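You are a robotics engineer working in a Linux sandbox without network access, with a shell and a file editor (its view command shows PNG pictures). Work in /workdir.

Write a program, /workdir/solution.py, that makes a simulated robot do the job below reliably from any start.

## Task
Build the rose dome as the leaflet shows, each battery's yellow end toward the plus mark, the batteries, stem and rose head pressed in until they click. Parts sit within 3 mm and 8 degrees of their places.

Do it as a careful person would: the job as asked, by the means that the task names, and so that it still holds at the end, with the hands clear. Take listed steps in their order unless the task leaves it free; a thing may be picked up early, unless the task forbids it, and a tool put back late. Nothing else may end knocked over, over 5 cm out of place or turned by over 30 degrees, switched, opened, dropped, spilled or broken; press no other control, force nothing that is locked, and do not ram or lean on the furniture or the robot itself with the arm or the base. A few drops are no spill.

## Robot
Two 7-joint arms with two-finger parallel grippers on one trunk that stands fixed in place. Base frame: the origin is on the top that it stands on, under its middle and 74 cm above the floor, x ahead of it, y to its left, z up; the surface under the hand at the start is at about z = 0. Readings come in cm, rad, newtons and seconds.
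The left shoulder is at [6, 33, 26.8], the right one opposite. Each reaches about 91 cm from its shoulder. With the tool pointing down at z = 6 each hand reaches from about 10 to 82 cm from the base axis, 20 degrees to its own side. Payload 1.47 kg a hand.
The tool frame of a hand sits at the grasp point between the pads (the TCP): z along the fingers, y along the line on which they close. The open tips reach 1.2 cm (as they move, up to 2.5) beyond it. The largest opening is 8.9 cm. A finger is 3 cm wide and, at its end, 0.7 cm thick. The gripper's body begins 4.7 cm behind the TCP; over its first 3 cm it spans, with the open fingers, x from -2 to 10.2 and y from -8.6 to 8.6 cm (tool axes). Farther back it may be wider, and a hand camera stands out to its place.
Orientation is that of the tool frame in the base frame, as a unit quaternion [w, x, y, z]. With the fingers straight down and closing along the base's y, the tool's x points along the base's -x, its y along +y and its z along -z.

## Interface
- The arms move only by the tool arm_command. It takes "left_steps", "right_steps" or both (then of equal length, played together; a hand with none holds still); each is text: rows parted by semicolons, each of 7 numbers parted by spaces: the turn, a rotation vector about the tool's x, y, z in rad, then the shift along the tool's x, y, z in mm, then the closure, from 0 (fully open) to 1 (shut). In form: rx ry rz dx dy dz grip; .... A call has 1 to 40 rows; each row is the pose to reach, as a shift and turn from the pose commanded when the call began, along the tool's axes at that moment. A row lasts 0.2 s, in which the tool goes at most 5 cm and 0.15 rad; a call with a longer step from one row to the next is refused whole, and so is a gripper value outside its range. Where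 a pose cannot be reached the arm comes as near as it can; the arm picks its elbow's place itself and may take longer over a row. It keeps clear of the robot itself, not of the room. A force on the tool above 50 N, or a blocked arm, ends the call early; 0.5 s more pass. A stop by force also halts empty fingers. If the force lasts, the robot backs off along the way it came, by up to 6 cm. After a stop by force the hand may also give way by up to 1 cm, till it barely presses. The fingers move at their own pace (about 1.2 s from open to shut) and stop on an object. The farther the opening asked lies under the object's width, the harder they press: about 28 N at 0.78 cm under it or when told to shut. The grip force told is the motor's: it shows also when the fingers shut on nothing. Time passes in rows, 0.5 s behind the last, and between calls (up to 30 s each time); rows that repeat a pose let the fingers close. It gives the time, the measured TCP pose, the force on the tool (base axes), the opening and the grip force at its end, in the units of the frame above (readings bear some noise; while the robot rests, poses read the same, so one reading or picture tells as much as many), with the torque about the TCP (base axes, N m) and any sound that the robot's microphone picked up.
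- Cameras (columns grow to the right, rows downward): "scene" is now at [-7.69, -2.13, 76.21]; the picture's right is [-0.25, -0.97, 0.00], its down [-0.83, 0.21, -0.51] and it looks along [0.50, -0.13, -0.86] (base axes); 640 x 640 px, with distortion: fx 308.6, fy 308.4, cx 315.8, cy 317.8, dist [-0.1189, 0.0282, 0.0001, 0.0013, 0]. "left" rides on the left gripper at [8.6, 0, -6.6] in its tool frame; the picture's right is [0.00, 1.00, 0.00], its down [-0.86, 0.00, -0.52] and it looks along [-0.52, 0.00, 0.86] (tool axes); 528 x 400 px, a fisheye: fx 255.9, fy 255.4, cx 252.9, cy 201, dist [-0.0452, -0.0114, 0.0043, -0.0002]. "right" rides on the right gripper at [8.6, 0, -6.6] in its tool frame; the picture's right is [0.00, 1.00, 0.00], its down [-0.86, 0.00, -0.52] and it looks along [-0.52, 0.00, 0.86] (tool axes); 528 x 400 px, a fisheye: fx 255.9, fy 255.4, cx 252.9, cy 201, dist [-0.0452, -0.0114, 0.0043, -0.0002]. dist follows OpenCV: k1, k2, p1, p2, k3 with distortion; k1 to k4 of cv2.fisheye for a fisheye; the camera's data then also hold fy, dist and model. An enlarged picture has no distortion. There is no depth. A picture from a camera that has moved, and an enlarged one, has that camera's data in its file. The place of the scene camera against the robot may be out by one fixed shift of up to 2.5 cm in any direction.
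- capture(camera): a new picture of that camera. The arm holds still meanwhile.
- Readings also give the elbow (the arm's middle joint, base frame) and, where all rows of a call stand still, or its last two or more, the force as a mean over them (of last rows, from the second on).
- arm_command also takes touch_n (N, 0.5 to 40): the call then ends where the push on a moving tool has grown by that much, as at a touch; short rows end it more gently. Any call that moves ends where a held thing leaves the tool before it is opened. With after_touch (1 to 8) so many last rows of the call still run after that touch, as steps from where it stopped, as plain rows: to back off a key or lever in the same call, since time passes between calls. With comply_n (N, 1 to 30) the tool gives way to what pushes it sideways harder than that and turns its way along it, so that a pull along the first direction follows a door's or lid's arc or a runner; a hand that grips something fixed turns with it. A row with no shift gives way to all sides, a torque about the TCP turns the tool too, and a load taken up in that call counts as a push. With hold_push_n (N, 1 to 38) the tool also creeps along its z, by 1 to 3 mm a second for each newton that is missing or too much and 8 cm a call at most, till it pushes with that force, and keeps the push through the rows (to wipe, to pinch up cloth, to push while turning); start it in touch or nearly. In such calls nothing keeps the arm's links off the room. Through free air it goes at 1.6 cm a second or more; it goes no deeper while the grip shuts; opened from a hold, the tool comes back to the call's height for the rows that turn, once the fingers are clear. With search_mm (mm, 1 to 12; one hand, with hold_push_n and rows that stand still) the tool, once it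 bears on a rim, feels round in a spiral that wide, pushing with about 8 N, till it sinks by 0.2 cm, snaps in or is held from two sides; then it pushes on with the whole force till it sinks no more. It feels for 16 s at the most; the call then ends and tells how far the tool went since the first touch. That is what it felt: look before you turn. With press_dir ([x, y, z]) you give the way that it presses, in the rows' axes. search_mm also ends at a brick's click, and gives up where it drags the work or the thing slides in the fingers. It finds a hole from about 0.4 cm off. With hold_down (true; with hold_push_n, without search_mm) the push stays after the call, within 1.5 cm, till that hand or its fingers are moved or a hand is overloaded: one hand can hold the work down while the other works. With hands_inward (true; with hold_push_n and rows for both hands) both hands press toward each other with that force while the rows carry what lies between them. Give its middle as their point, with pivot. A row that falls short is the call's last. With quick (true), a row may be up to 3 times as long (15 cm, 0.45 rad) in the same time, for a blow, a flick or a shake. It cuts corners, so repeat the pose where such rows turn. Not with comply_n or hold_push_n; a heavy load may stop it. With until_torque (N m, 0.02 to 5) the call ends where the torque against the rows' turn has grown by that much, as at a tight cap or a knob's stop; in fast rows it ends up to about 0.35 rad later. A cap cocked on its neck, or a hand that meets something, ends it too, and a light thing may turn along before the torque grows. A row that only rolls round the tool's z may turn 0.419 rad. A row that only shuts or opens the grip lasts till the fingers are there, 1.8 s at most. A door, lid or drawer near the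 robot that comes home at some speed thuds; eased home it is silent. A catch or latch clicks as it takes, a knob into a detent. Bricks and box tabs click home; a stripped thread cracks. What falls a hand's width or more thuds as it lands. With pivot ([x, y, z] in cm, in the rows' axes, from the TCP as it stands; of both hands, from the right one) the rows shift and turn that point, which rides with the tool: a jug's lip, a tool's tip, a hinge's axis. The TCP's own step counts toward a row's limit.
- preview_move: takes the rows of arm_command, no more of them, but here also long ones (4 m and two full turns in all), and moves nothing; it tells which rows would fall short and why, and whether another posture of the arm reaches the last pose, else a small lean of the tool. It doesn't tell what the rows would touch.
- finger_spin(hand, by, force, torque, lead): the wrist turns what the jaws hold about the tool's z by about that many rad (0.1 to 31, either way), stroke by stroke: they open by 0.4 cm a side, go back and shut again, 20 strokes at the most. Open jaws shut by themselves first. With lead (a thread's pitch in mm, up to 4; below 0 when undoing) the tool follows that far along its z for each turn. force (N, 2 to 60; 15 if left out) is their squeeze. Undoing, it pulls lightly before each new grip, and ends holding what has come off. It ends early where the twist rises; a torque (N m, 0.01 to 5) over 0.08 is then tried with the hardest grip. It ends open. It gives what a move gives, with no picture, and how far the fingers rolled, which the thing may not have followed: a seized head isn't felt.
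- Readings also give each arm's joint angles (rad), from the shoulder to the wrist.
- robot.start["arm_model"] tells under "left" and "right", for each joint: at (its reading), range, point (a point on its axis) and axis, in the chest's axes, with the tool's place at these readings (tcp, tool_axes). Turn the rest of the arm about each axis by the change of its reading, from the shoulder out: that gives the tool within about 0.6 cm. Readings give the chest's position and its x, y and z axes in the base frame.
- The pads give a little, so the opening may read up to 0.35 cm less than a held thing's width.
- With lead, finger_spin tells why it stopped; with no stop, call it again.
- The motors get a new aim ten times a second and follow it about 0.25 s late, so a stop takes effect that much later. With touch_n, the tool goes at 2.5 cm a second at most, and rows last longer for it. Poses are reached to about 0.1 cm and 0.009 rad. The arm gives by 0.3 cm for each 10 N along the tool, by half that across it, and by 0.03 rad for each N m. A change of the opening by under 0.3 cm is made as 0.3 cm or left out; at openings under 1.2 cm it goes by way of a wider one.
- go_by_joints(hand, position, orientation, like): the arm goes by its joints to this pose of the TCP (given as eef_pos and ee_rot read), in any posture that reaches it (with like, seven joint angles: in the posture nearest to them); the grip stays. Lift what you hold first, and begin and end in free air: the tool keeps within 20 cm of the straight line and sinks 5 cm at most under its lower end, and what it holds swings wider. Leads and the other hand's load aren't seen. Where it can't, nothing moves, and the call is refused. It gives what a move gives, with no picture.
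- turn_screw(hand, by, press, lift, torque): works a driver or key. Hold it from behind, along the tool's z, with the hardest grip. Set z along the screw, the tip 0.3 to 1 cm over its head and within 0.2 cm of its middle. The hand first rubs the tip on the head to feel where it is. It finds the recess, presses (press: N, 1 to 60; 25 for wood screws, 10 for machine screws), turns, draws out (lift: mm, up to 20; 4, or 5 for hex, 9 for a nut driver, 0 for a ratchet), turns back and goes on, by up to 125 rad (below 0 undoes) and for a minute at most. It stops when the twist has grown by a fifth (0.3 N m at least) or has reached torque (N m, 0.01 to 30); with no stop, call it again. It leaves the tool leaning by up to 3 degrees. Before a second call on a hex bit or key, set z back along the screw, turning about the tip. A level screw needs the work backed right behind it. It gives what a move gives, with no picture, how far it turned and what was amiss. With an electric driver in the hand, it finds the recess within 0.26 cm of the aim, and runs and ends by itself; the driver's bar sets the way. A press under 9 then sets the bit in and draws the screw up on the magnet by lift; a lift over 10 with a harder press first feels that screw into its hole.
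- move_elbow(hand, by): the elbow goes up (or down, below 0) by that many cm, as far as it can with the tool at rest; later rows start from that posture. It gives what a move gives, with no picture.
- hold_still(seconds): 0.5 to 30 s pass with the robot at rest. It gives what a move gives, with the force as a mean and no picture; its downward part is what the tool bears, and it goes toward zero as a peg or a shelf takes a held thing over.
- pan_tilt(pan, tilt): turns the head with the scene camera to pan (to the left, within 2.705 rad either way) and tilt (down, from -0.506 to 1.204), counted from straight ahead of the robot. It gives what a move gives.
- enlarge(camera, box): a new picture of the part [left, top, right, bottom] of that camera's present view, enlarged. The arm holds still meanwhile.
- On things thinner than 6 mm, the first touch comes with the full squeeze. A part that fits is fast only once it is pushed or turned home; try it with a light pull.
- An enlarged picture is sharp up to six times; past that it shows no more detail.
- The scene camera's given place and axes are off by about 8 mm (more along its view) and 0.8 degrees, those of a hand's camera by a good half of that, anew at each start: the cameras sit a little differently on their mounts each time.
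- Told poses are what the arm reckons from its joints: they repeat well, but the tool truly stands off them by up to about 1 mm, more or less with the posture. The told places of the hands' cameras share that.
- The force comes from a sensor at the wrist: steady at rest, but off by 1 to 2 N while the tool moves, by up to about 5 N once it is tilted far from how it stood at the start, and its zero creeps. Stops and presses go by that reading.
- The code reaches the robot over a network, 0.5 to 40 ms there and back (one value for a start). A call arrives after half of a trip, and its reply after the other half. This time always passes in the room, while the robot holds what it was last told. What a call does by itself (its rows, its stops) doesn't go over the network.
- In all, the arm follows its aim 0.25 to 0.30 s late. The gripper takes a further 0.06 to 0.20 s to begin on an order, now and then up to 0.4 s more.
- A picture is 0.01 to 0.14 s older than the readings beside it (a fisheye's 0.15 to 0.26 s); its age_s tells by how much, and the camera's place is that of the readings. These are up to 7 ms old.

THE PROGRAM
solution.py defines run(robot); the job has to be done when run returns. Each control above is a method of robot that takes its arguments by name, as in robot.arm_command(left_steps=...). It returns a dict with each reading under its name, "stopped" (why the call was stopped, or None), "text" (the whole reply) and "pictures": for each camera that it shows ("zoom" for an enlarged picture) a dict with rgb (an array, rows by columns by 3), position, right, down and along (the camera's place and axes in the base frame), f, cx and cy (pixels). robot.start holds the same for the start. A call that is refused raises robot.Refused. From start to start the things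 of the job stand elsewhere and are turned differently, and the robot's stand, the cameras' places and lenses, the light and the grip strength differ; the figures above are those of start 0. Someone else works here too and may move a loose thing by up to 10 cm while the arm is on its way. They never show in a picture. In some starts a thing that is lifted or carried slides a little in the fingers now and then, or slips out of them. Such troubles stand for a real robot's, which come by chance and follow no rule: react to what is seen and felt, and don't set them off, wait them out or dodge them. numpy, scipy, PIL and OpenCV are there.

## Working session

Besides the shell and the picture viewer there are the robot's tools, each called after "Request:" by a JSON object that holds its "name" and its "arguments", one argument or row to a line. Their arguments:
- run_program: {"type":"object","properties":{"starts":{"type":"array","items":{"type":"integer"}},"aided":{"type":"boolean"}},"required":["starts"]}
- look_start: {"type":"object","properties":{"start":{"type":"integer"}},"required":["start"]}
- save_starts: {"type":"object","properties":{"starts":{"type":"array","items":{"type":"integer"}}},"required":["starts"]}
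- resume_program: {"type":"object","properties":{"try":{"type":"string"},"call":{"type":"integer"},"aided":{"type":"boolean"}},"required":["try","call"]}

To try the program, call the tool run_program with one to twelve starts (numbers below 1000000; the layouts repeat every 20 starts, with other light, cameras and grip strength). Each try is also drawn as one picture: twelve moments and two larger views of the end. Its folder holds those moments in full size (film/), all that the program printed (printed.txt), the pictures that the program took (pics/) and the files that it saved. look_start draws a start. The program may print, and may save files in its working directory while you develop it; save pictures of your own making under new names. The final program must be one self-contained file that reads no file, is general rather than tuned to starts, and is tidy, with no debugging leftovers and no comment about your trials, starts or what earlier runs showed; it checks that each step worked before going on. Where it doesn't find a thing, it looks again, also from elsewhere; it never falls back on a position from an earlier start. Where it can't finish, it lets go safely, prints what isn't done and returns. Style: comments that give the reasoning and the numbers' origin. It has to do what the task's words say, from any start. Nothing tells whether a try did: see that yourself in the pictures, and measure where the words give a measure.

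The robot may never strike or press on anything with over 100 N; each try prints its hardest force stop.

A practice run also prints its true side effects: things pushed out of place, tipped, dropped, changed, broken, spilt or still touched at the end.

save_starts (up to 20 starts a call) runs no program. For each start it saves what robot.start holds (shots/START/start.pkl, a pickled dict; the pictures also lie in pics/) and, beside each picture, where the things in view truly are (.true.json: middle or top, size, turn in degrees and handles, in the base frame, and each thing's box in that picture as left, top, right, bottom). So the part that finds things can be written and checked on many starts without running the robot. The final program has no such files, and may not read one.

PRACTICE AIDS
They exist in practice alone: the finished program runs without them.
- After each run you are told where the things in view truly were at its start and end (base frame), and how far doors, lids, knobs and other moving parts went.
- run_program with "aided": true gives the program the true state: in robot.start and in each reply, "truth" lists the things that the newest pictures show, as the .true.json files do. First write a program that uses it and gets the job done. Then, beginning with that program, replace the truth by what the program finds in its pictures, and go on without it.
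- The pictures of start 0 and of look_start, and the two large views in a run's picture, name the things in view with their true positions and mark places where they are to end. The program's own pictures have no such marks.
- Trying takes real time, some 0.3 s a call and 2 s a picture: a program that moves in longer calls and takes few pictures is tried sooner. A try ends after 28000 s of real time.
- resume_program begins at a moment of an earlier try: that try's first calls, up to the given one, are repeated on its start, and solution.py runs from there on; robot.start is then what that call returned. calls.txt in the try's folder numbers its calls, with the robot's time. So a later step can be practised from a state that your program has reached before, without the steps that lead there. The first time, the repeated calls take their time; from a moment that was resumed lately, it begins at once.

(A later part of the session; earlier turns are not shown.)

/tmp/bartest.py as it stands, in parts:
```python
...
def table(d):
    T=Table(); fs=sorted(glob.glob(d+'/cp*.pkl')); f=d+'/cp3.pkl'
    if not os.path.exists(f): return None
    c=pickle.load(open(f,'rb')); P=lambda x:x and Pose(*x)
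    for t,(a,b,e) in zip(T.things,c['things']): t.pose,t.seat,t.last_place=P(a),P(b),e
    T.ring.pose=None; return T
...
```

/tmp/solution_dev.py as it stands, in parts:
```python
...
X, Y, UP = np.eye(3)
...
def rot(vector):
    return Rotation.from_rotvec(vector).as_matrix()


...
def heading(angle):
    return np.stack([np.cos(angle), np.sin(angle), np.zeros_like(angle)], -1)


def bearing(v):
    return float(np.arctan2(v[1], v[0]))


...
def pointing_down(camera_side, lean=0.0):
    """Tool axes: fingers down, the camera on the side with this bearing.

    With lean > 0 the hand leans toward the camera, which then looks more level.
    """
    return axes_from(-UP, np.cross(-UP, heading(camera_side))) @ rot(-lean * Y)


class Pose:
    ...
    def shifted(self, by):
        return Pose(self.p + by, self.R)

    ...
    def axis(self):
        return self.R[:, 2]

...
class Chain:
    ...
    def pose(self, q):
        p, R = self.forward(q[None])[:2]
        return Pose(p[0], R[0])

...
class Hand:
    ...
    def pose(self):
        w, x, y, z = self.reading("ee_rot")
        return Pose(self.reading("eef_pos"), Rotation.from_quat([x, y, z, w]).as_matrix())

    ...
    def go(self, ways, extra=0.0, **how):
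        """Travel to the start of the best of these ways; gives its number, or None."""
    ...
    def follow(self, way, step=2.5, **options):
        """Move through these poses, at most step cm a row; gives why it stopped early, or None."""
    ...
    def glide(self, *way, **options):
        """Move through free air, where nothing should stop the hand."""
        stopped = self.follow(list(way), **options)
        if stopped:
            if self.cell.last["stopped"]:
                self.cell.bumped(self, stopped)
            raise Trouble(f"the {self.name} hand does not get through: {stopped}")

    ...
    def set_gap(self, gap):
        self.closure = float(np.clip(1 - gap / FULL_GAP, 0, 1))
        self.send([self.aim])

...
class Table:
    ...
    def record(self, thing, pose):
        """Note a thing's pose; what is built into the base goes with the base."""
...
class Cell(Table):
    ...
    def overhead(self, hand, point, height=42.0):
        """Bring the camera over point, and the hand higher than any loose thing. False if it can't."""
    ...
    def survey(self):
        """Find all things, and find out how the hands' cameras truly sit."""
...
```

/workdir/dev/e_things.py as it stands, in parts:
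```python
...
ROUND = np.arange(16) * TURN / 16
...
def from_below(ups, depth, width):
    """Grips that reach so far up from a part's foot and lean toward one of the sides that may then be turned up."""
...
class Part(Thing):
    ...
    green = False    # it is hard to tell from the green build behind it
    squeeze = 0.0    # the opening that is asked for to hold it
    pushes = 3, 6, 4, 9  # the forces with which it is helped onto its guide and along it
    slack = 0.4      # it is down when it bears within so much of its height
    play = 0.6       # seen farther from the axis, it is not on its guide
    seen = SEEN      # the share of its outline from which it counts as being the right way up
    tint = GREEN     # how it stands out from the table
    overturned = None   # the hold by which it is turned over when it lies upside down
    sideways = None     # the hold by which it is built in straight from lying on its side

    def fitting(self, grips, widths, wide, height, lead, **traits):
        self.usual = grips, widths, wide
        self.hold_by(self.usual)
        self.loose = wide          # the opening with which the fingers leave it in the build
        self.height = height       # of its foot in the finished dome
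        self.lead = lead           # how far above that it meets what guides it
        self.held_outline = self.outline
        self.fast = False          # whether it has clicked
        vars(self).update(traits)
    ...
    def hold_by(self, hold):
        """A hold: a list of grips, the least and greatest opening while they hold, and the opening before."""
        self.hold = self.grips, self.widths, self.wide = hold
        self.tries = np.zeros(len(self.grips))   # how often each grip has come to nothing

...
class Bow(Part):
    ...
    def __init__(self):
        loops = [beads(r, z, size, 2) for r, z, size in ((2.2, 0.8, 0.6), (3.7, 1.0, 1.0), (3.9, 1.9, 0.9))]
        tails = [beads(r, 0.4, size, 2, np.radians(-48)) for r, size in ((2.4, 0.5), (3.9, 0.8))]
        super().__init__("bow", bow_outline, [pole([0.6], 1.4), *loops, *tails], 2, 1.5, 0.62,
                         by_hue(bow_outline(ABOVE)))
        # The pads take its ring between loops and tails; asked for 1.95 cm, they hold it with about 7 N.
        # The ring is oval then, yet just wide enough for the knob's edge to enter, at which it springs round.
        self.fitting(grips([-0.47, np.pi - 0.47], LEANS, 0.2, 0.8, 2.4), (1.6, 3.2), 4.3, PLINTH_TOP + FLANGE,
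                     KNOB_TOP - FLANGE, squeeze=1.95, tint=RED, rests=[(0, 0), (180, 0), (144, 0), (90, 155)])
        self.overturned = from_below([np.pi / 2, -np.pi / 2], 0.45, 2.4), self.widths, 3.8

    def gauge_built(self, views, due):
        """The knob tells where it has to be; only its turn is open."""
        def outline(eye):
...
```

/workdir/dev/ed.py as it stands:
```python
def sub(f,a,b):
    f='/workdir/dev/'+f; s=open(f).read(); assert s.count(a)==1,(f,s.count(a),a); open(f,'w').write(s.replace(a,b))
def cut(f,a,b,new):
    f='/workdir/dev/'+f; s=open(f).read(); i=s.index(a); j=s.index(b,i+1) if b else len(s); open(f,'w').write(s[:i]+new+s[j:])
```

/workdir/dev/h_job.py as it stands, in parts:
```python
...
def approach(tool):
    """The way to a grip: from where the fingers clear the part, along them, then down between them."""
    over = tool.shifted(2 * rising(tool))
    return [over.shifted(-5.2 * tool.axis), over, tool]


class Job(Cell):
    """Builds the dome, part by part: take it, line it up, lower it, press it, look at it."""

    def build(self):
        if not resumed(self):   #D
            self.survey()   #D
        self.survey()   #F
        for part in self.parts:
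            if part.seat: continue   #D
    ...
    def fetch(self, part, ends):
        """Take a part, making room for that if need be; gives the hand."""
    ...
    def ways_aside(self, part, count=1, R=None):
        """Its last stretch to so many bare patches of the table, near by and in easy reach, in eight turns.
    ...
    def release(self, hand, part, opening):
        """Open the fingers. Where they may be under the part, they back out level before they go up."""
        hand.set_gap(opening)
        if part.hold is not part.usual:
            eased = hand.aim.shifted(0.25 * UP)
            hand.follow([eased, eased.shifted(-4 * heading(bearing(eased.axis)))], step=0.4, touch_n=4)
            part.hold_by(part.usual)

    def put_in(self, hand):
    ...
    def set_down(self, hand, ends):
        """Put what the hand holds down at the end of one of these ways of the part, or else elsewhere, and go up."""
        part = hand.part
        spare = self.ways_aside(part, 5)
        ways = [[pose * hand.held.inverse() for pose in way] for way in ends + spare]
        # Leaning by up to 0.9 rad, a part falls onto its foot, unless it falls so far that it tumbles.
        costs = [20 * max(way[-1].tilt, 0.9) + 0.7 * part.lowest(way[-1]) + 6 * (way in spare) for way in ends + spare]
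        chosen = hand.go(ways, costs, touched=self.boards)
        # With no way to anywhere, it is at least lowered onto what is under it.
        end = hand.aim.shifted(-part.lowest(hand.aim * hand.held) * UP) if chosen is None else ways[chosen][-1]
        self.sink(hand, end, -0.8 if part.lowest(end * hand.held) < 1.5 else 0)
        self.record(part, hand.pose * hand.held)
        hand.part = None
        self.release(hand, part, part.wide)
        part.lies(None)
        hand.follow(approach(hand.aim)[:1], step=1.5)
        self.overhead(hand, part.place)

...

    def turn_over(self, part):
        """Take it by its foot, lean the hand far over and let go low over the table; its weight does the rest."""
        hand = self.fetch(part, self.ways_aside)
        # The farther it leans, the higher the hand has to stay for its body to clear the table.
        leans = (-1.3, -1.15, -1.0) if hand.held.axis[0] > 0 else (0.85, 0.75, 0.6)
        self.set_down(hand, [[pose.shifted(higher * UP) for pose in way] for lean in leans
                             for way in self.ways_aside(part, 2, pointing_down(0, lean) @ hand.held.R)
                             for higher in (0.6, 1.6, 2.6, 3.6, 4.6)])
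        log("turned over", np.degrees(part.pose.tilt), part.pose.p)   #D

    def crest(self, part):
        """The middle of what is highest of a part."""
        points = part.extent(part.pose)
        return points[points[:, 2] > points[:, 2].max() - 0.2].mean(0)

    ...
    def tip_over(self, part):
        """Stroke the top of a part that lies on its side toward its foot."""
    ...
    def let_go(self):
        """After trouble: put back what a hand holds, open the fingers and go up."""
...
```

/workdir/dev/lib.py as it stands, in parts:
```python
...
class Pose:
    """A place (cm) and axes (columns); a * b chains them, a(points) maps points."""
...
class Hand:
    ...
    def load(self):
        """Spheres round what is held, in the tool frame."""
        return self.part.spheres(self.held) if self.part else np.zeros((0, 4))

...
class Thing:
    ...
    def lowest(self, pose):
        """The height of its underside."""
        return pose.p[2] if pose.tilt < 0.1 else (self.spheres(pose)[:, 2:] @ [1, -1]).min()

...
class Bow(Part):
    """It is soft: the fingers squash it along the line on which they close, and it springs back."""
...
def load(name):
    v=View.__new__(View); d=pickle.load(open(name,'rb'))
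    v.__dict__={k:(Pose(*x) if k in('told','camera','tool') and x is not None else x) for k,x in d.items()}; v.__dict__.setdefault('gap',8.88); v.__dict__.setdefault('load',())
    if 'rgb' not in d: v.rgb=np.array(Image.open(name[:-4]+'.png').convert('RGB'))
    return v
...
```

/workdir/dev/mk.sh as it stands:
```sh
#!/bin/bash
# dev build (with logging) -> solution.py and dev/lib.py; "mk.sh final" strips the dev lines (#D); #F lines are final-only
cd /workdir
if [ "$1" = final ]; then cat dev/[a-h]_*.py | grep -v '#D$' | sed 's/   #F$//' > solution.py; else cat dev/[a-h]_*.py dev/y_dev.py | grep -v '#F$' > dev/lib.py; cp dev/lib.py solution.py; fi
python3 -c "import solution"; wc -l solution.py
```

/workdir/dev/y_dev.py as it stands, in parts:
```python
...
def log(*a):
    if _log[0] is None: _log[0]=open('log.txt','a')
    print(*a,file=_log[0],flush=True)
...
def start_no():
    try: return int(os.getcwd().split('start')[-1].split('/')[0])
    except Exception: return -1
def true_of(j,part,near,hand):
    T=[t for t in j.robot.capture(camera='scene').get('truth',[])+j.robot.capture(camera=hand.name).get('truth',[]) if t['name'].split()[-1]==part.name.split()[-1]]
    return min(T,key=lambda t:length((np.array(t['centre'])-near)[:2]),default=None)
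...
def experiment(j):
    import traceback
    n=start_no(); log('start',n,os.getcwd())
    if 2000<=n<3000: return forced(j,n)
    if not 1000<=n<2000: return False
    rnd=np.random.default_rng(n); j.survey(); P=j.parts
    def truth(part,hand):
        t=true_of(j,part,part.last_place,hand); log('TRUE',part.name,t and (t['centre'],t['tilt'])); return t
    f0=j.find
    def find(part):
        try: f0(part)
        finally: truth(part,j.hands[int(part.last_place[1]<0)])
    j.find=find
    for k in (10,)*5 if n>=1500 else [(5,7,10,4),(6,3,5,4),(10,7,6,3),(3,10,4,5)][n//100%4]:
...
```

View /tmp/m.png

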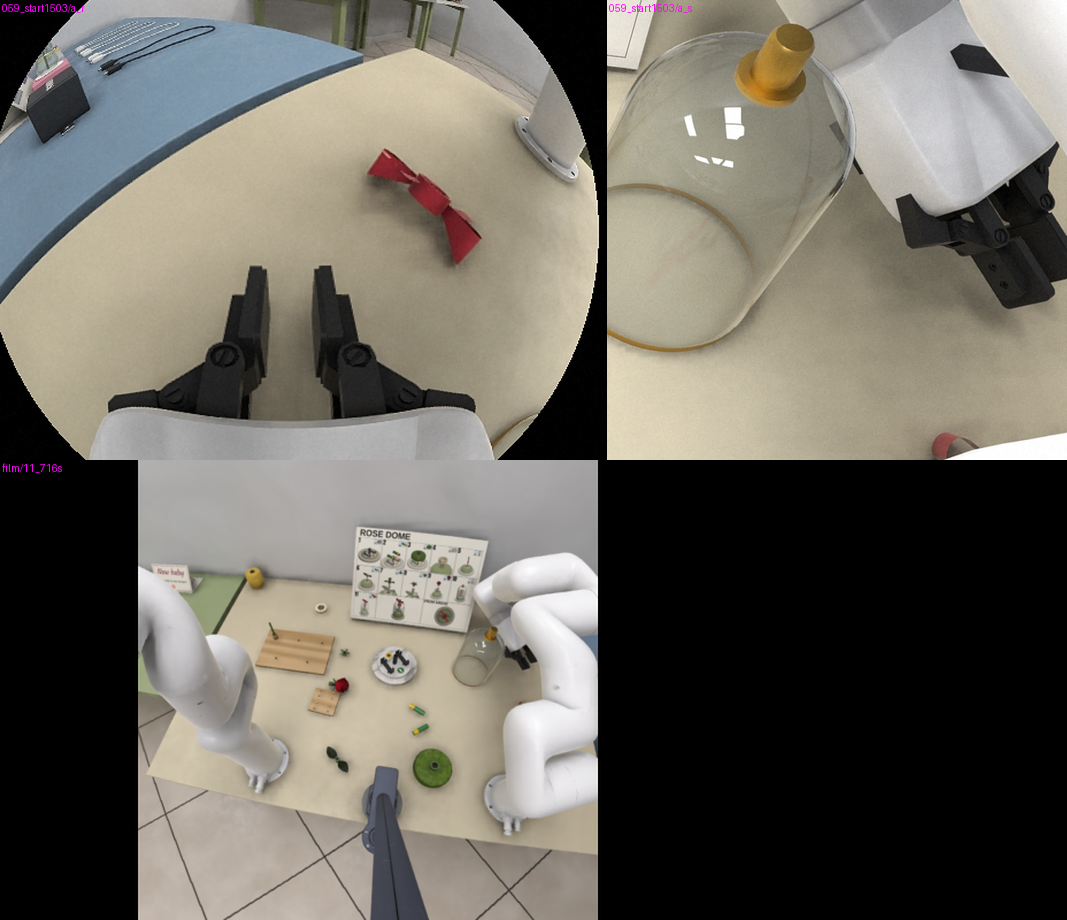

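```bash
cd /workdir && cat dev/b_arm.py
```

```text
# ---------------------------------------------------------------- the room

def cylinder(middle, radius, top, foot=-5.0):
    """Distance from points to an upright cylinder."""
    def distance(points):
        out = np.hypot(points[..., 0] - middle[0], points[..., 1] - middle[1]) - radius
        over = np.maximum(points[..., 2] - top, foot - points[..., 2])
        return np.where((out > 0) & (over > 0), np.hypot(out, over), np.maximum(out, over))
    return distance


def block(pose, half):
    """Distance from points to a box with these half sizes about pose."""
    back = pose.inverse()

    def distance(points):
        out = np.abs(back(points)) - half
        return length(np.maximum(out, 0)) + np.minimum(out.max(-1), 0)
    return distance


def balls(spheres):
    """Distance from points to a set of spheres (rows of x, y, z, radius)."""
    low, high = (spheres[:, :3] - spheres[:, 3:]).min(0), (spheres[:, :3] + spheres[:, 3:]).max(0)

    def distance(points):
        far = np.maximum(low - points, points - high).max(-1)   # enough for points well away
        near = points[far < 12]
        square = (near ** 2).sum(1)[:, None] + (spheres[:, :3] ** 2).sum(1) - 2 * near @ spheres[:, :3].T
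        far[far < 12] = (np.sqrt(np.maximum(square, 0)) - spheres[:, 3]).min(1)
        return far
    return distance


# ---------------------------------------------------------------- the arms

FULL_GAP = 8.88      # opening at closure 0; it falls linearly to 0 at closure 1
FINGER_HALF = 1.4    # half a fingertip's width; 2 cm higher up it is 1.5


def tip_reach(gap):
    """How far the tips stand beyond the TCP: they swing on 5.5 cm links, 1.2 open, 2.5 at most."""
    return np.sqrt(5.5 ** 2 - (gap / 2 - 0.9) ** 2) - 3.0


def finger_spheres(gap):
    """Spheres (tool frame) that fill both fingers: 0.7 cm thick at the end, 1.3 cm higher up."""
    tip = tip_reach(gap)
    one = [(x, gap / 2 + 0.35, tip - 0.35, 0.35) for x in (-1.2, -0.4, 0.4, 1.2)]
    one += [(x, gap / 2 + 0.65, tip - back, 0.7) for x in (-0.9, 0.9) for back in (1.6, 2.6, 3.6)]
    one = np.array(one)
    return np.vstack([one, one * [1, -1, 1, 1]])


def body_spheres(gap):
    """Spheres (tool frame) round the knuckles, the gripper's body and the camera on its strut."""
    tip = tip_reach(gap)
    side = np.array([(0, gap / 2 + 1.6, tip - 5.0, 1.7), (0, 0.33 * gap + 4.5, tip - 7.7, 1.7),
                     (0, 3.0, -7.0, 2.8), (0, 2.0, -11.5, 3.9)])
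    middle = [(0, 0, -7.0, 2.8), (0, 0, -16.5, 5.0), (9.3, 0, -7.7, 2.5), (6.0, 0, -10.5, 1.5),
              (-4.3, 0, -10.2, 2.8)]
    return np.vstack([side, side * [1, -1, 1, 1], middle])


class Chain:
    """One arm's kinematics, for many postures at once, from the robot's own arm model."""

    def __init__(self, model, chest):
        self.at = np.array(model["at"])
        self.low, self.high = np.array(model["range"]).T
        self.low[3] = 0.45   # with the elbow any straighter, the robot counts the arm as stretched
        self.points = chest(model["point"])
        self.axes = unit(np.array(model["axis"]) @ chest.R.T)
        self.tool = chest * Pose(model["tcp"], Rotation.from_matrix(
            np.array(model["tool_axes"]).T).as_matrix())
        self.cross = np.array([np.cross(np.eye(3), a) for a in self.axes])
        self.shoulder = self.points[0]

    def forward(self, q):
        """TCP places, tool axes, and each joint's point and axis, for postures q (n, 7)."""
        n = len(q)
        R, t = np.tile(np.eye(3), (n, 1, 1)), np.zeros((n, 3))
        points, axes = np.empty((n, 7, 3)), np.empty((n, 7, 3))
        sin, cos = np.sin(q - self.at), np.cos(q - self.at)
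        for j, K in enumerate(self.cross):
            points[:, j], axes[:, j] = R @ self.points[j] + t, R @ self.axes[j]
            R = R @ (np.eye(3) + sin[:, j, None, None] * K + (1 - cos[:, j, None, None]) * (K @ K))
            t = points[:, j] - R @ self.points[j]
        return R @ self.tool.p + t, R @ self.tool.R, points, axes

    def pose(self, q):
        p, R = self.forward(q[None])[:2]
        return Pose(p[0], R[0])

    def solve(self, p, R, q, rounds=25):
        """Damped least squares from postures q to poses (p, R); gives postures and which arrived."""
        q = q.copy()
        for i in range(rounds + 1):
            tcp, tool, points, axes = self.forward(q)
            # 20 cm per rad weighs turns like shifts at about a hand's length.
            error = np.hstack([(p - tcp) / 20, rotvec(R @ tool.transpose(0, 2, 1))])
            if i == rounds:
                return q, length(error) < 0.01
            J = np.concatenate([np.cross(axes, tcp[:, None] - points) / 20, axes], 2)
            gain = np.linalg.solve(J.transpose(0, 2, 1) @ J + 0.003 * np.eye(6), error[..., None])
            step = (J @ gain)[..., 0]
            step *= np.minimum(1, 0.5 / (np.abs(step).max(1, keepdims=True) + 1e-9))
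            q = np.clip(q + step, self.low + 0.12, self.high - 0.12)

    def seeds(self, p):
        """Elbow-up postures that face p, with a spread of elbow swings and wrist turns."""
        face = np.sign(self.axes[0, 2]) * bearing(p - self.shoulder)
        return np.array([[face - 0.6 * swing, 0.0, swing, 1.3, wrist, 1.2, roll]
                         for swing, wrist in ((0, 0), (0.9, 0), (-0.9, 0), (0, 1.5), (0, -1.5))
                         for roll in (-1.6, 1.6)])

    def link_spheres(self, points, axes):
        """Spheres (n, k, 4) round the upper arm (the first four), the forearm and the wrist."""
        shoulder, bend, elbow, wrist, flange = (points[:, j] for j in (1, 2, 3, 4, 6))
        along = axes[:, 4] * np.sign(((wrist - elbow) * axes[:, 4]).sum(1, keepdims=True))
        rows = [(shoulder + (bend - shoulder) * s, 7.0) for s in (0.25, 0.5, 0.75)] + [(elbow, 8.0)]
        rows += [(wrist - along * back, 6.0) for back in (30, 22, 15, 8, 0)]
        rows += [((wrist + flange) / 2, 6.0), (flange, 4.5)]
        return np.stack([np.column_stack([c, np.full(len(c), r)]) for c, r in rows], 1)


def placed(p, R, spheres):
    """Spheres given in a frame, for n poses (p, R) of that frame: (n, k, 4)."""
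    centres = spheres[:, :3] @ R.transpose(0, 2, 1) + p[:, None]
    return np.concatenate([centres, np.broadcast_to(spheres[:, 3:], (*centres.shape[:2], 1))], 2)


def room_left(spheres, obstacles):
    """The least free room (n,) between each set of spheres (n, k, 4) and the obstacles."""
    least = np.full(len(spheres), 50.0)
    for distance in obstacles:
        least = np.minimum(least, (distance(spheres[..., :3]) - spheres[..., 3]).min(1))
    return least


class Hand:
    """One arm with its gripper and camera: plans moves clear of the room and carries them out."""

    def __init__(self, cell, name):
        self.cell, self.robot, self.name = cell, cell.robot, name
        start = cell.robot.start
        chest = Pose(start["chest position"], np.array(start["chest axes"]).T)
        self.chain = Chain(start["arm_model"][name], chest)
        self.aim = self.pose          # the commanded pose, from which rows count
        self.closure = 0.0
        self.part = None              # what it holds,
        self.held = None              # and that part's pose in the tool frame
        self.mount = Pose()           # the camera's true pose in its told frame
        self.lens = View(start["pictures"][name])
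        self.camera = self.pose.inverse() * self.lens.told   # as told, in the tool frame

    def reading(self, what):
        return self.cell.last[f"{self.name}_{what}"]

    @property
    def pose(self):
        w, x, y, z = self.reading("ee_rot")
        return Pose(self.reading("eef_pos"), Rotation.from_quat([x, y, z, w]).as_matrix())

    @property
    def q(self):
        return np.array(self.reading("joint angles"))

    @property
    def gap(self):
        return self.reading("finger_gap")

    @property
    def force(self):
        return np.array(self.reading("wrist_force"))

    @property
    def downward(self):
        """Straight down, in the axes of the rows."""
        return [round(float(v), 3) for v in -self.aim.R[2]]

    def grips(self, part):
        """Whether the fingers press on something of this part's width."""
        return part.widths[0] < self.gap < part.widths[1] and self.reading("finger_force") > 0.7

    @property
    def other(self):
        return next(hand for hand in self.cell.hands if hand is not self)

    @property
    def load(self):
        """Spheres round what is held, in the tool frame."""
        return self.part.spheres(self.held) if self.part else np.zeros((0, 4))

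    # ---- planning

    def spheres(self):
        """Spheres round the arm from the shoulder out, with the margin that the robot keeps between arms."""
        p, R, points, axes = self.chain.forward(self.q[None])
        tool = np.vstack([body_spheres(self.gap), finger_spheres(self.gap)[::3], self.load])
        arm = np.vstack([[*self.chain.shoulder, 7.5], self.chain.link_spheres(points, axes)[0]])
        return np.vstack([arm + [0, 0, 0, 6.0], placed(p, R, tool)[0] + [0, 0, 0, 1.0]])

    def room(self, q, gap, ignore=(), other=True, fingers=True):
        """Free room in cm round the arm, and what it holds, in each of the postures q."""
        p, R, points, axes = self.chain.forward(q)
        links = self.chain.link_spheres(points, axes)
        tool = placed(p, R, np.vstack([body_spheres(gap)] + [finger_spheres(gap), self.load] * fingers))
        around = self.cell.obstacles(ignore) + [self.other.column(), balls(self.other.spheres()[:None if other else 1])]
        far = np.concatenate([links[:, 5:], tool], 1)
        to_upper_arm = length(far[:, 2:, None, :3] - links[:, None, :3, :3]) - far[:, 2:, None, 3] - 6.5
        return np.minimum.reduce([room_left(links[:, :5], around), to_upper_arm.min((1, 2)),
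                                  room_left(far, around + [self.column()])])

    def column(self):
        """The arm's own foot and shoulder: 6.5 cm in radius, 7 cm higher than the joint."""
        return cylinder(self.chain.shoulder, 6.5, self.chain.shoulder[2] + 7)

    def postures(self, ways, gap, touched=None, other=True, need=0.8):
        """For each way (a list of poses gone through in straight lines): cost and first posture.

        The cost is infinite where no posture follows the way with the needed room to spare.
        It prefers room, joints far from their ends, a plain elbow and a short trip.
        touched: the way ends with the fingers at these things, which then don't count.
        """
        chain = self.chain
        seeds = [np.vstack([chain.seeds(way[0].p), self.q]) for way in ways]
        q, owner = np.vstack(seeds), np.repeat(np.arange(len(ways)), len(seeds[0]))
        room, edge, first = np.full(len(q), 50.0), np.full(len(q), 9.0), q
        for k in range(len(ways[0])):
            p, R = np.array([way[k].p for way in ways]), np.array([way[k].R for way in ways])
            before = q
            q, ok = chain.solve(p[owner], R[owner], q, 10 if k else 25)
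            if k:
                ok &= np.abs(q - before).max(1) < 1.0
            else:
                first = q
            q, first, owner, room, edge = q[ok], first[ok], owner[ok], room[ok], edge[ok]
            if not len(q):
                break
            at_work = touched is not None and k == len(ways[0]) - 1
            # Steps in between count too: a thing as thin as the stem fits between two poses.
            for share in (1,) if at_work or not k else (1 / 3, 2 / 3, 1):
                room = np.minimum(room, self.room(before[ok] + share * (q - before[ok]), gap,
                                                  touched if at_work else (), other, not at_work))
            edge = np.minimum(edge, np.minimum(q - chain.low, chain.high - q).min(1))
        cost = (0.6 * np.maximum(0, 4 - room) + 5 * np.maximum(0, 0.45 - edge)
                + 0.5 * np.abs(first[:, 2]) + 0.3 * np.abs(first[:, 4])
                + 1.5 * np.maximum(0, 0.5 - np.abs(first[:, 5]))
                + 0.15 * length((first - self.q) * [1, 1, 1, 1, 1, 1, 0.6]))
        cost[room < need] = np.inf
        costs, best = np.full(len(ways), np.inf), np.zeros((len(ways), 7))
        for i in np.argsort(-cost):
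            costs[owner[i]], best[owner[i]] = cost[i], first[i]
        return costs, best

    def route(self, goal):
        """Postures to pass on the way to the posture goal, joined by straight joint moves."""
        start, chain = self.q, self.chain
        ends = self.room(np.array([start, goal]), self.gap)
        # A heavy part hangs from its knob: tilted, it would turn in the fingers.
        plumb = self.held.axis if self.part and self.part.heavy else None

        def free(a, b):
            q = np.linspace(a, b, int(np.abs(b - a).max() / 0.04) + 2)
            R = chain.forward(q)[1]
            # 2.5 cm of room on the way; near an end that has less, as much as it has.
            need = np.minimum.reduce([np.full(len(q), 2.5)] + [
                room - 0.3 + 4 * np.abs(q - end).max(1) for room, end in zip(ends, (start, goal))])
            level = plumb is None or (R[:, 2] @ plumb).min() > np.cos(0.2)
            return level and bool((self.room(q, self.gap) >= need).all())

        if free(start, goal):
            return [goal]
        # Stations: each end raised, and postures in between raised and drawn in at random.
        random = np.random.default_rng(0)
        lifts = np.array([6.0, 14.0, 24.0])
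        share = np.concatenate([np.zeros(3), np.ones(3), random.uniform(0, 1, 70)])
        q = start + share[:, None] * (goal - start)
        q[6:] += random.normal(0, 0.35, (70, 7)) * [1, 0.3, 0.5, 0.3, 0.3, 0.3, 1]
        p, R = chain.forward(q)[:2]
        p[:, 2] += np.concatenate([lifts, lifts, random.uniform(0, 28, 70)])
        if plumb is not None:
            R = np.array([between(r @ plumb, UP) @ r for r in R])
        q, ok = chain.solve(p, R, q)
        q = q[ok & (self.room(q, self.gap) > 2.5)]
        nodes = np.vstack([start, goal, q])
        span = length((nodes[:, None] - nodes) * [1.5, 1.5, 1, 1, 0.6, 0.6, 0.4]) + 0.3
        checked = set()
        for _ in range(400):   # shortest path first; an edge is only checked when it is used
            reach, before = dijkstra(span, indices=1, return_predecessors=True)
            if not np.isfinite(reach[0]):
                break
            path = [0]
            while path[-1] != 1:
                path.append(before[path[-1]])
            for a, b in zip(path, path[1:]):
                if (a, b) not in checked and not free(nodes[a], nodes[b]):
                    span[a, b] = span[b, a] = np.inf
                    break
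                checked.add((a, b))
            else:
                return list(nodes[path[1:]])
        return None

    # ---- moving

    def travel(self, pose, posture):
        """Go by joints through free air to pose, in this posture. False if no way is found."""
        route = self.route(posture)
        if route is None:
            return False
        legs = []
        for a, b in zip([self.q] + route, route):
            # Legs that stay near their chord leave the robot no reason to pick its own detour.
            for n in range(1, 9):
                p = self.chain.forward(np.linspace(a, b, 2 * n + 1))[0]
                if (length(p[1::2] - (p[:-1:2] + p[2::2]) / 2).max() < 8
                        and (np.minimum(p[:-1:2, 2], p[2::2, 2]) - p[1::2, 2]).max() < 2.5):
                    break
            legs += list(np.linspace(a, b, n + 1)[1:])
        for q in legs:
            if not self.leg(pose if q is legs[-1] else self.chain.pose(q), q):
                return False
        return True

    def leg(self, pose, posture):
        x, y, z, w = Rotation.from_matrix(pose.R).as_quat()
        try:
            self.cell.note(self.robot.go_by_joints(
                hand=self.name, position=[float(v) for v in pose.p],
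                orientation=[float(v) for v in (w, x, y, z)], like=[float(v) for v in posture]))
        except self.robot.Refused:
            log("refused", self.name, self.pose.p, pose.p, self.q, posture)   #D
            # The tool can still be led along the same way in rows, unless the wrist has to flip.
            if np.abs(posture - self.q)[[2, 4]].max() > 1.5:
                return False
            way = [self.chain.pose(q) for q in np.linspace(self.q, posture, 13)[1:-1]]
            return self.follow(way + [pose], step=4.0) is None
        stopped = self.cell.last["stopped"]
        arrived = not stopped and length(self.pose.p - pose.p) < 0.6
        if not arrived: log("TRAVEL STOPPED", self.name, stopped, self.pose.p, pose.p)   #D
        self.aim = pose if arrived else self.pose
        if stopped:
            self.cell.bumped(self, stopped)
        return arrived

    def go(self, ways, extra=0.0, **how):
        """Travel to the start of the best of these ways; gives its number, or None."""
        costs, postures = self.postures(ways, self.gap, **how)
        costs = costs + extra
        for i in np.argsort(costs)[:4]:
            if np.isfinite(costs[i]) and self.travel(ways[i][0], postures[i]):
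                return i
        return None

    def send(self, poses, **options):
        """One call with these poses as its rows; gives why it stopped early, or None."""
        steps = [self.aim.inverse() * pose for pose in poses]
        rows = [" ".join(f"{v:.4f}" for v in (*rotvec(s.R), *(10 * s.p), self.closure)) for s in steps]
        self.cell.note(self.robot.arm_command(**{f"{self.name}_steps": ";".join(rows)}, **options))
        stopped = self.cell.last["stopped"]
        if stopped and "as much as was asked" not in stopped: log("STOP", self.pose.p, poses[-1].p, self.q, self.room(self.q[None], self.gap), stopped)   #D
        # After a stop or a push, the robot counts from where the tool is.
        self.aim = self.pose if stopped or "hold_push_n" in options else poses[-1]
        return stopped

    def follow(self, way, step=2.5, **options):
        """Move through these poses, at most step cm a row; gives why it stopped early, or None."""
        poses = []
        for a, b in zip([self.aim] + way, way):
            turn = length(rotvec(a.R.T @ b.R))
            n = int(np.ceil(max(length(b.p - a.p) / step, turn / 0.12, 1)))
            poses += [a.toward(b, i / n) for i in range(1, n + 1)]
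        for i in range(0, len(poses), 40):
            stopped = self.send(poses[i:i + 40], **options)
            if stopped:
                return stopped
            if length(self.pose.p - self.aim.p) > 0.6:
                log("SHORT", self.pose.p, self.aim.p, self.q, self.room(self.q[None], self.gap), self.force, [l for l in self.cell.last["text"].split("\n") if not l.startswith(("left_","right_","chest","head"))])   #D
                self.aim = self.pose   # the robot has given up the pose that it could not reach
                return "the pose is out of reach"
        return None

    def glide(self, *way, **options):
        """Move through free air, where nothing should stop the hand."""
        stopped = self.follow(list(way), **options)
        if stopped:
            if self.cell.last["stopped"]:
                self.cell.bumped(self, stopped)
            raise Trouble(f"the {self.name} hand does not get through: {stopped}")

    def rise(self, height):
        """Straight up, feeling for what may be in the way."""
        if self.aim.p[2] < height - 1:
            self.follow([Pose(at_height(self.aim.p, height), self.aim.R)], touch_n=10)

    def align(self, point, target):
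        """Bring a point of the tool frame right over target: left to itself, the arm lands up to 1 mm aside."""
        for _ in range(3):
            miss = (target - self.pose(point)) * [1, 1, 0]
            log("  miss", miss)   #D
            if length(miss) < 0.035:
                break
            self.glide(self.aim.shifted(miss))

    def set_gap(self, gap):
        self.closure = float(np.clip(1 - gap / FULL_GAP, 0, 1))
        self.send([self.aim])

    # ---- looking

    def screen(self):
        """What hides things from the camera: the fingers at their opening, and the load."""
        return self.gap, np.zeros((0, 4)) if self.part and self.part.clear else self.load

    def shot(self, points, margin):
        """An enlarged picture of these points and what lies within margin cm of them."""
        # A picture is up to 0.26 s older than its readings, so the arm has to have come to rest.
        self.cell.note(self.robot.hold_still(seconds=0.5))
        tool, points = self.pose, np.atleast_2d(points)
        camera = tool * self.camera * self.mount
        pixels = self.lens.pixels(points, camera)
        rims = self.lens.focal[0] * np.arctan(margin / length(points - camera.p))[:, None]
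        low, high = (pixels - rims).min(0), (pixels + rims).max(0)
        # Six times is the most that an enlargement gains.
        half = np.clip((high - low).max() / 2, self.lens.size[0] / 12, self.lens.size[1] / 2)
        middle = np.clip((low + high) / 2, half, self.lens.size - half)
        box = [int(v) for v in (*(middle - half), *(middle + half))]
        picture = self.robot.enlarge(camera=self.name, box=box)["pictures"]["zoom"]
        return View(picture, self.mount, tool, *self.screen())

    def vantage(self, tool, points):
        """The pose tool, moved to or from its camera's side till the most of the points show."""
        view = copy(self.lens)
        view.gap, view.load = self.screen()

        def merit(pose):
            view.tool, view.camera = pose, pose * self.camera
            return view.shows(points).mean() - 0.012 * length(pose.p - tool.p)
        side = heading(bearing(tool.R[:, 0]))
        return max((tool.shifted(by * side) for by in np.arange(-12, 12.1, 2)), key=merit)
```

```bash
cd /workdir && python3 - <<'EOF'
import sys,glob,pickle,re; sys.path.insert(0,'dev')
from lib import *
for f in sorted(glob.glob('runs/05*/m*_rest_bow.pkl')):
    (p,R),=pickle.load(open(f,'rb')); P=Pose(p,R)
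    if 70<np.degrees(P.tilt)<110:
        up=R[2]; print(f,p.round(2),round(np.degrees(P.tilt)),'axis bearing',round((np.degrees(np.arctan2(up[1],up[0]))+270)%180),round(Bow().lowest(P),2))
EOF
grep -n "TAILS" dev/d_parts.py; sed -n '/^TAILS/,+4p' dev/d_parts.py
```

```text
runs/055_start2521/m133_rest_bow.pkl [ 28.67 -18.     2.56] 90 axis bearing 155 -0.0
runs/055_start2530/m118_rest_bow.pkl [40.65 -2.38  2.56] 90 axis bearing 155 0.0
runs/055_start2530/m130_rest_bow.pkl [33.26 -5.48  2.51] 89 axis bearing 154 -0.11
runs/055_start2533/m120_rest_bow.pkl [34.08 -3.57  2.49] 88 axis bearing 156 0.05
runs/055_start2533/m152_rest_bow.pkl [ 35.09 -37.41   2.67] 93 axis bearing 159 0.06
runs/055_start2533/m159_rest_bow.pkl [37.58 -3.62  2.63] 93 axis bearing 154 -0.07
runs/055_start2535/m189_rest_bow.pkl [ 34.57 -13.78   2.54] 90 axis bearing 155 -0.04
runs/058_start1503/m012_rest_bow.pkl [ 33.23 -43.49   1.85] 96 axis bearing 154 -0.98
runs/058_start1503/m013_rest_bow.pkl [ 49.71 -19.     1.35] 81 axis bearing 153 -1.15
runs/058_start1503/m062_rest_bow.pkl [ 28.78 -50.4    2.61] 90 axis bearing 147 -0.42
runs/058_start1503/m072_rest_bow.pkl [ 40.6  -47.56   2.59] 90 axis bearing 154 -0.02
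runs/058_start1504/m021_rest_bow.pkl [ 31.2  -44.68   2.42] 87 axis bearing 156 -0.01
runs/058_start1504/m022_rest_bow.pkl [ 30.62 -34.22   2.56] 90 axis bearing 155 0.0
runs/058_start1504/m025_rest_bow.pkl [ 52.39 -37.77   4.21] 92 axis bearing 160 1.58
runs/058_start1508/m032_rest_bow.pkl [ 32.26 -45.42   2.55] 90 axis bearing 154 -0.06
runs/058_start1508/m069_rest_bow.pkl [ 31.59 -45.06   2.54] 90 axis bearing 155 -0.05
124:TAILS = turned(Pose(R=rot(np.radians(-50) * UP)), blades(
135:    return np.vstack([tube(1.39, BOW_R, 1.16, RED, eye), TAILS])
TAILS = turned(Pose(R=rot(np.radians(-50) * UP)), blades(
    [[1.6, 2.8, 3.7, 4.63, 4.62, 3.7, 2.8, 1.6], [-0.46, -0.59, -0.67, -0.75, 1.08, 0.84, 0.61, 0.33],
     [0.55, 0.53, 0.35, 0.16, 0.16, 0.35, 0.53, 0.55]], 2, RED))
```

```bash
cd /workdir && python3 - <<'EOF'
import sys; sys.path.insert(0,'dev')
from ed import *
sub('h_job.py','''        # Leaning by up to 0.9 rad, a part falls onto its foot, unless it falls so far that it tumbles.
        costs = [20 * max(way[-1].tilt, 0.9) + 0.7 * part.lowest(way[-1]) + 6 * (way in spare) for way in ends + spare]
''','''        # The arm also needs room to get away afterwards.
        ways = [[above, approach(parted(part, tool))[0], tool] for above, tool in ways]
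        costs = [20 * way[-1].tilt + 0.7 * part.lowest(way[-1]) + 6 * (way in spare) for way in ends + spare]
''')
sub('h_job.py','''class Job(Cell):''','''def parted(part, tool):
    """Where the open fingers go first. Unless they hold it as usual they may be under the part, and back out level."""
    return tool if part.hold is part.usual else tool.shifted(0.25 * UP - 4 * heading(bearing(tool.axis)))


class Job(Cell):''')
sub('h_job.py','''        """Open the fingers. Where they may be under the part, they back out level before they go up."""
        hand.set_gap(opening)
        if part.hold is not part.usual:
            eased = hand.aim.shifted(0.25 * UP)
            hand.follow([eased, eased.shifted(-4 * heading(bearing(eased.axis)))], step=0.4, touch_n=4)
            part.hold_by(part.usual)
''','''        """Open the fingers and get them out from under the part."""
        stage(self, hand, part, 'held')   #D
        hand.set_gap(opening)
        stage(self, hand, part, 'open')   #D
        if part.hold is not part.usual:
            hand.follow([hand.aim.shifted(0.25 * UP), parted(part, hand.aim)], step=0.4, touch_n=4)
            stage(self, hand, part, 'back')   #D
            part.hold_by(part.usual)
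''')
cut('h_job.py','''    def turn_over(self, part):''','''    def crest(self, part):''','''    def turn_over(self, part):
        """Take it by its foot, lean the hand far over and let go low over the table; its weight does the rest."""
        hand = self.fetch(part, self.ways_aside)
        # The farther it leans, the higher the hand has to stay for its body to clear the table.
        leans = (-1.3, -1.15, -1.0) if hand.held.axis[0] > 0 else (0.85, 0.75, 0.6)
        drops = [[pose.shifted(higher * UP) for pose in way] for lean in leans
                 for way in self.ways_aside(part, 2, pointing_down(0, lean) @ hand.held.R)
                 for higher in (0.6, 1.6, 2.6, 3.6, 4.6)]
        self.set_down(hand, [way for R in part.on_edge for way in self.ways_aside(part, 3, R)] or drops)
        log("turned over", np.degrees(part.pose.tilt), part.pose.p)   #D

''')
sub('e_things.py','''    sideways = None     # the hold by which it is built in straight from lying on its side
''','''    sideways = None     # the hold by which it is built in straight from lying on its side
    on_edge = ()        # turns in which it is set down to be turned over, where a drop would not do
''')
sub('e_things.py','''        self.overturned = from_below([np.pi / 2, -np.pi / 2], 0.45, 2.4), self.widths, 3.8
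''','''        self.overturned = from_below([np.pi / 2, -np.pi / 2], 0.45, 2.4), self.widths, 3.8
        # Dropped, it would trip over the fingers; on a loop and a tail it stands, or sinks back onto its foot.
        self.on_edge = [rot(np.radians(80) * heading(np.radians(bearing))) for bearing in (155, -25)]
''')
s=open('dev/y_dev.py').read()
s=s.replace("    if not 1000<=n<2000: return False\n","    if 1500<=n<2000: return flips(j,n)\n    if not 1000<=n<2000: return False\n")
s+='''
def stage(j,hand,part,what):
    if not 1500<=start_no()<2000 or part.hold is part.usual: return
    t=true_of(j,part,hand.pose.p,hand); log('STAGE',what,t and (t['centre'][2],t['tilt']))
def flips(j,n):
    import traceback
    rnd=np.random.default_rng(n); j.survey(); part=j.parts[10]
    f0=j.find
    def find(part):
        try: f0(part)
        finally:
            t=true_of(j,part,part.last_place,j.hands[int(part.last_place[1]<0)]); log('TRUE',part.name,t and (t['centre'],t['tilt']))
    j.find=find; errors=0
    while j.last['clock']<1000 and errors<8:
        try:
            log('=====',part.name,j.last['clock']); j.let_go()
            if part.pose is None: j.find(part)
            if part.pose.tilt<.6:
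                hand=j.fetch(part,j.ways_aside)
                ways=[[Pose(w[0].p+5*UP,pointing_down(a,-1.3))] for w in j.ways_aside(part,4)[::8] for a in ROUND]
                k=hand.go(ways,[3*(i//16)+.3*max(0,abs(w[0].p[1])-35) for i,w in enumerate(ways)],need=3)
                hand.part=None; part.last_place=hand.pose.p; hand.set_gap(8); log('FLIP',k)
                hand.glide(hand.aim.shifted(8*UP)); j.overhead(hand,part.last_place)
            elif part.hold is part.overturned:
                tilt=rnd.choice([70,80,90]); log('VARIANT',tilt)
                part.on_edge=[rot(np.radians(tilt)*heading(np.radians(b))) for b in (155,-25)]
                j.turn_over(part)
            else: j.tip_over(part)
            j.find(part)
        except Trouble as e:
            log('TROUBLE',repr(e)); errors+=1
            if isinstance(e,Lost): j.record(e.thing,None); j.let_go(); 
            try:
                if isinstance(e,Lost): j.find(e.thing)
            except Trouble: pass
        except Exception: log('TROUBLE',traceback.format_exc()[-600:]); errors+=3
    return True
'''
open('dev/y_dev.py','w').write(s)
EOF
dev/mk.sh; sed -n '/def set_down/,/def stand_up/p' dev/h_job.py
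```

```text
2859 solution.py
    def set_down(self, hand, ends):
        """Put what the hand holds down at the end of one of these ways of the part, or else elsewhere, and go up."""
        part = hand.part
        spare = self.ways_aside(part, 5)
        ways = [[pose * hand.held.inverse() for pose in way] for way in ends + spare]
        # The arm also needs room to get away afterwards.
        ways = [[above, approach(parted(part, tool))[0], tool] for above, tool in ways]
        costs = [20 * way[-1].tilt + 0.7 * part.lowest(way[-1]) + 6 * (way in spare) for way in ends + spare]
        chosen = hand.go(ways, costs, touched=self.boards)
        # With no way to anywhere, it is at least lowered onto what is under it.
        end = hand.aim.shifted(-part.lowest(hand.aim * hand.held) * UP) if chosen is None else ways[chosen][-1]
        self.sink(hand, end, -0.8 if part.lowest(end * hand.held) < 1.5 else 0)
        self.record(part, hand.pose * hand.held)
        hand.part = None
        self.release(hand, part, part.wide)
        part.lies(None)
        hand.follow(approach(hand.aim)[:1], step=1.5)
        self.overhead(hand, part.place)

    def stand_up(self, part):
```

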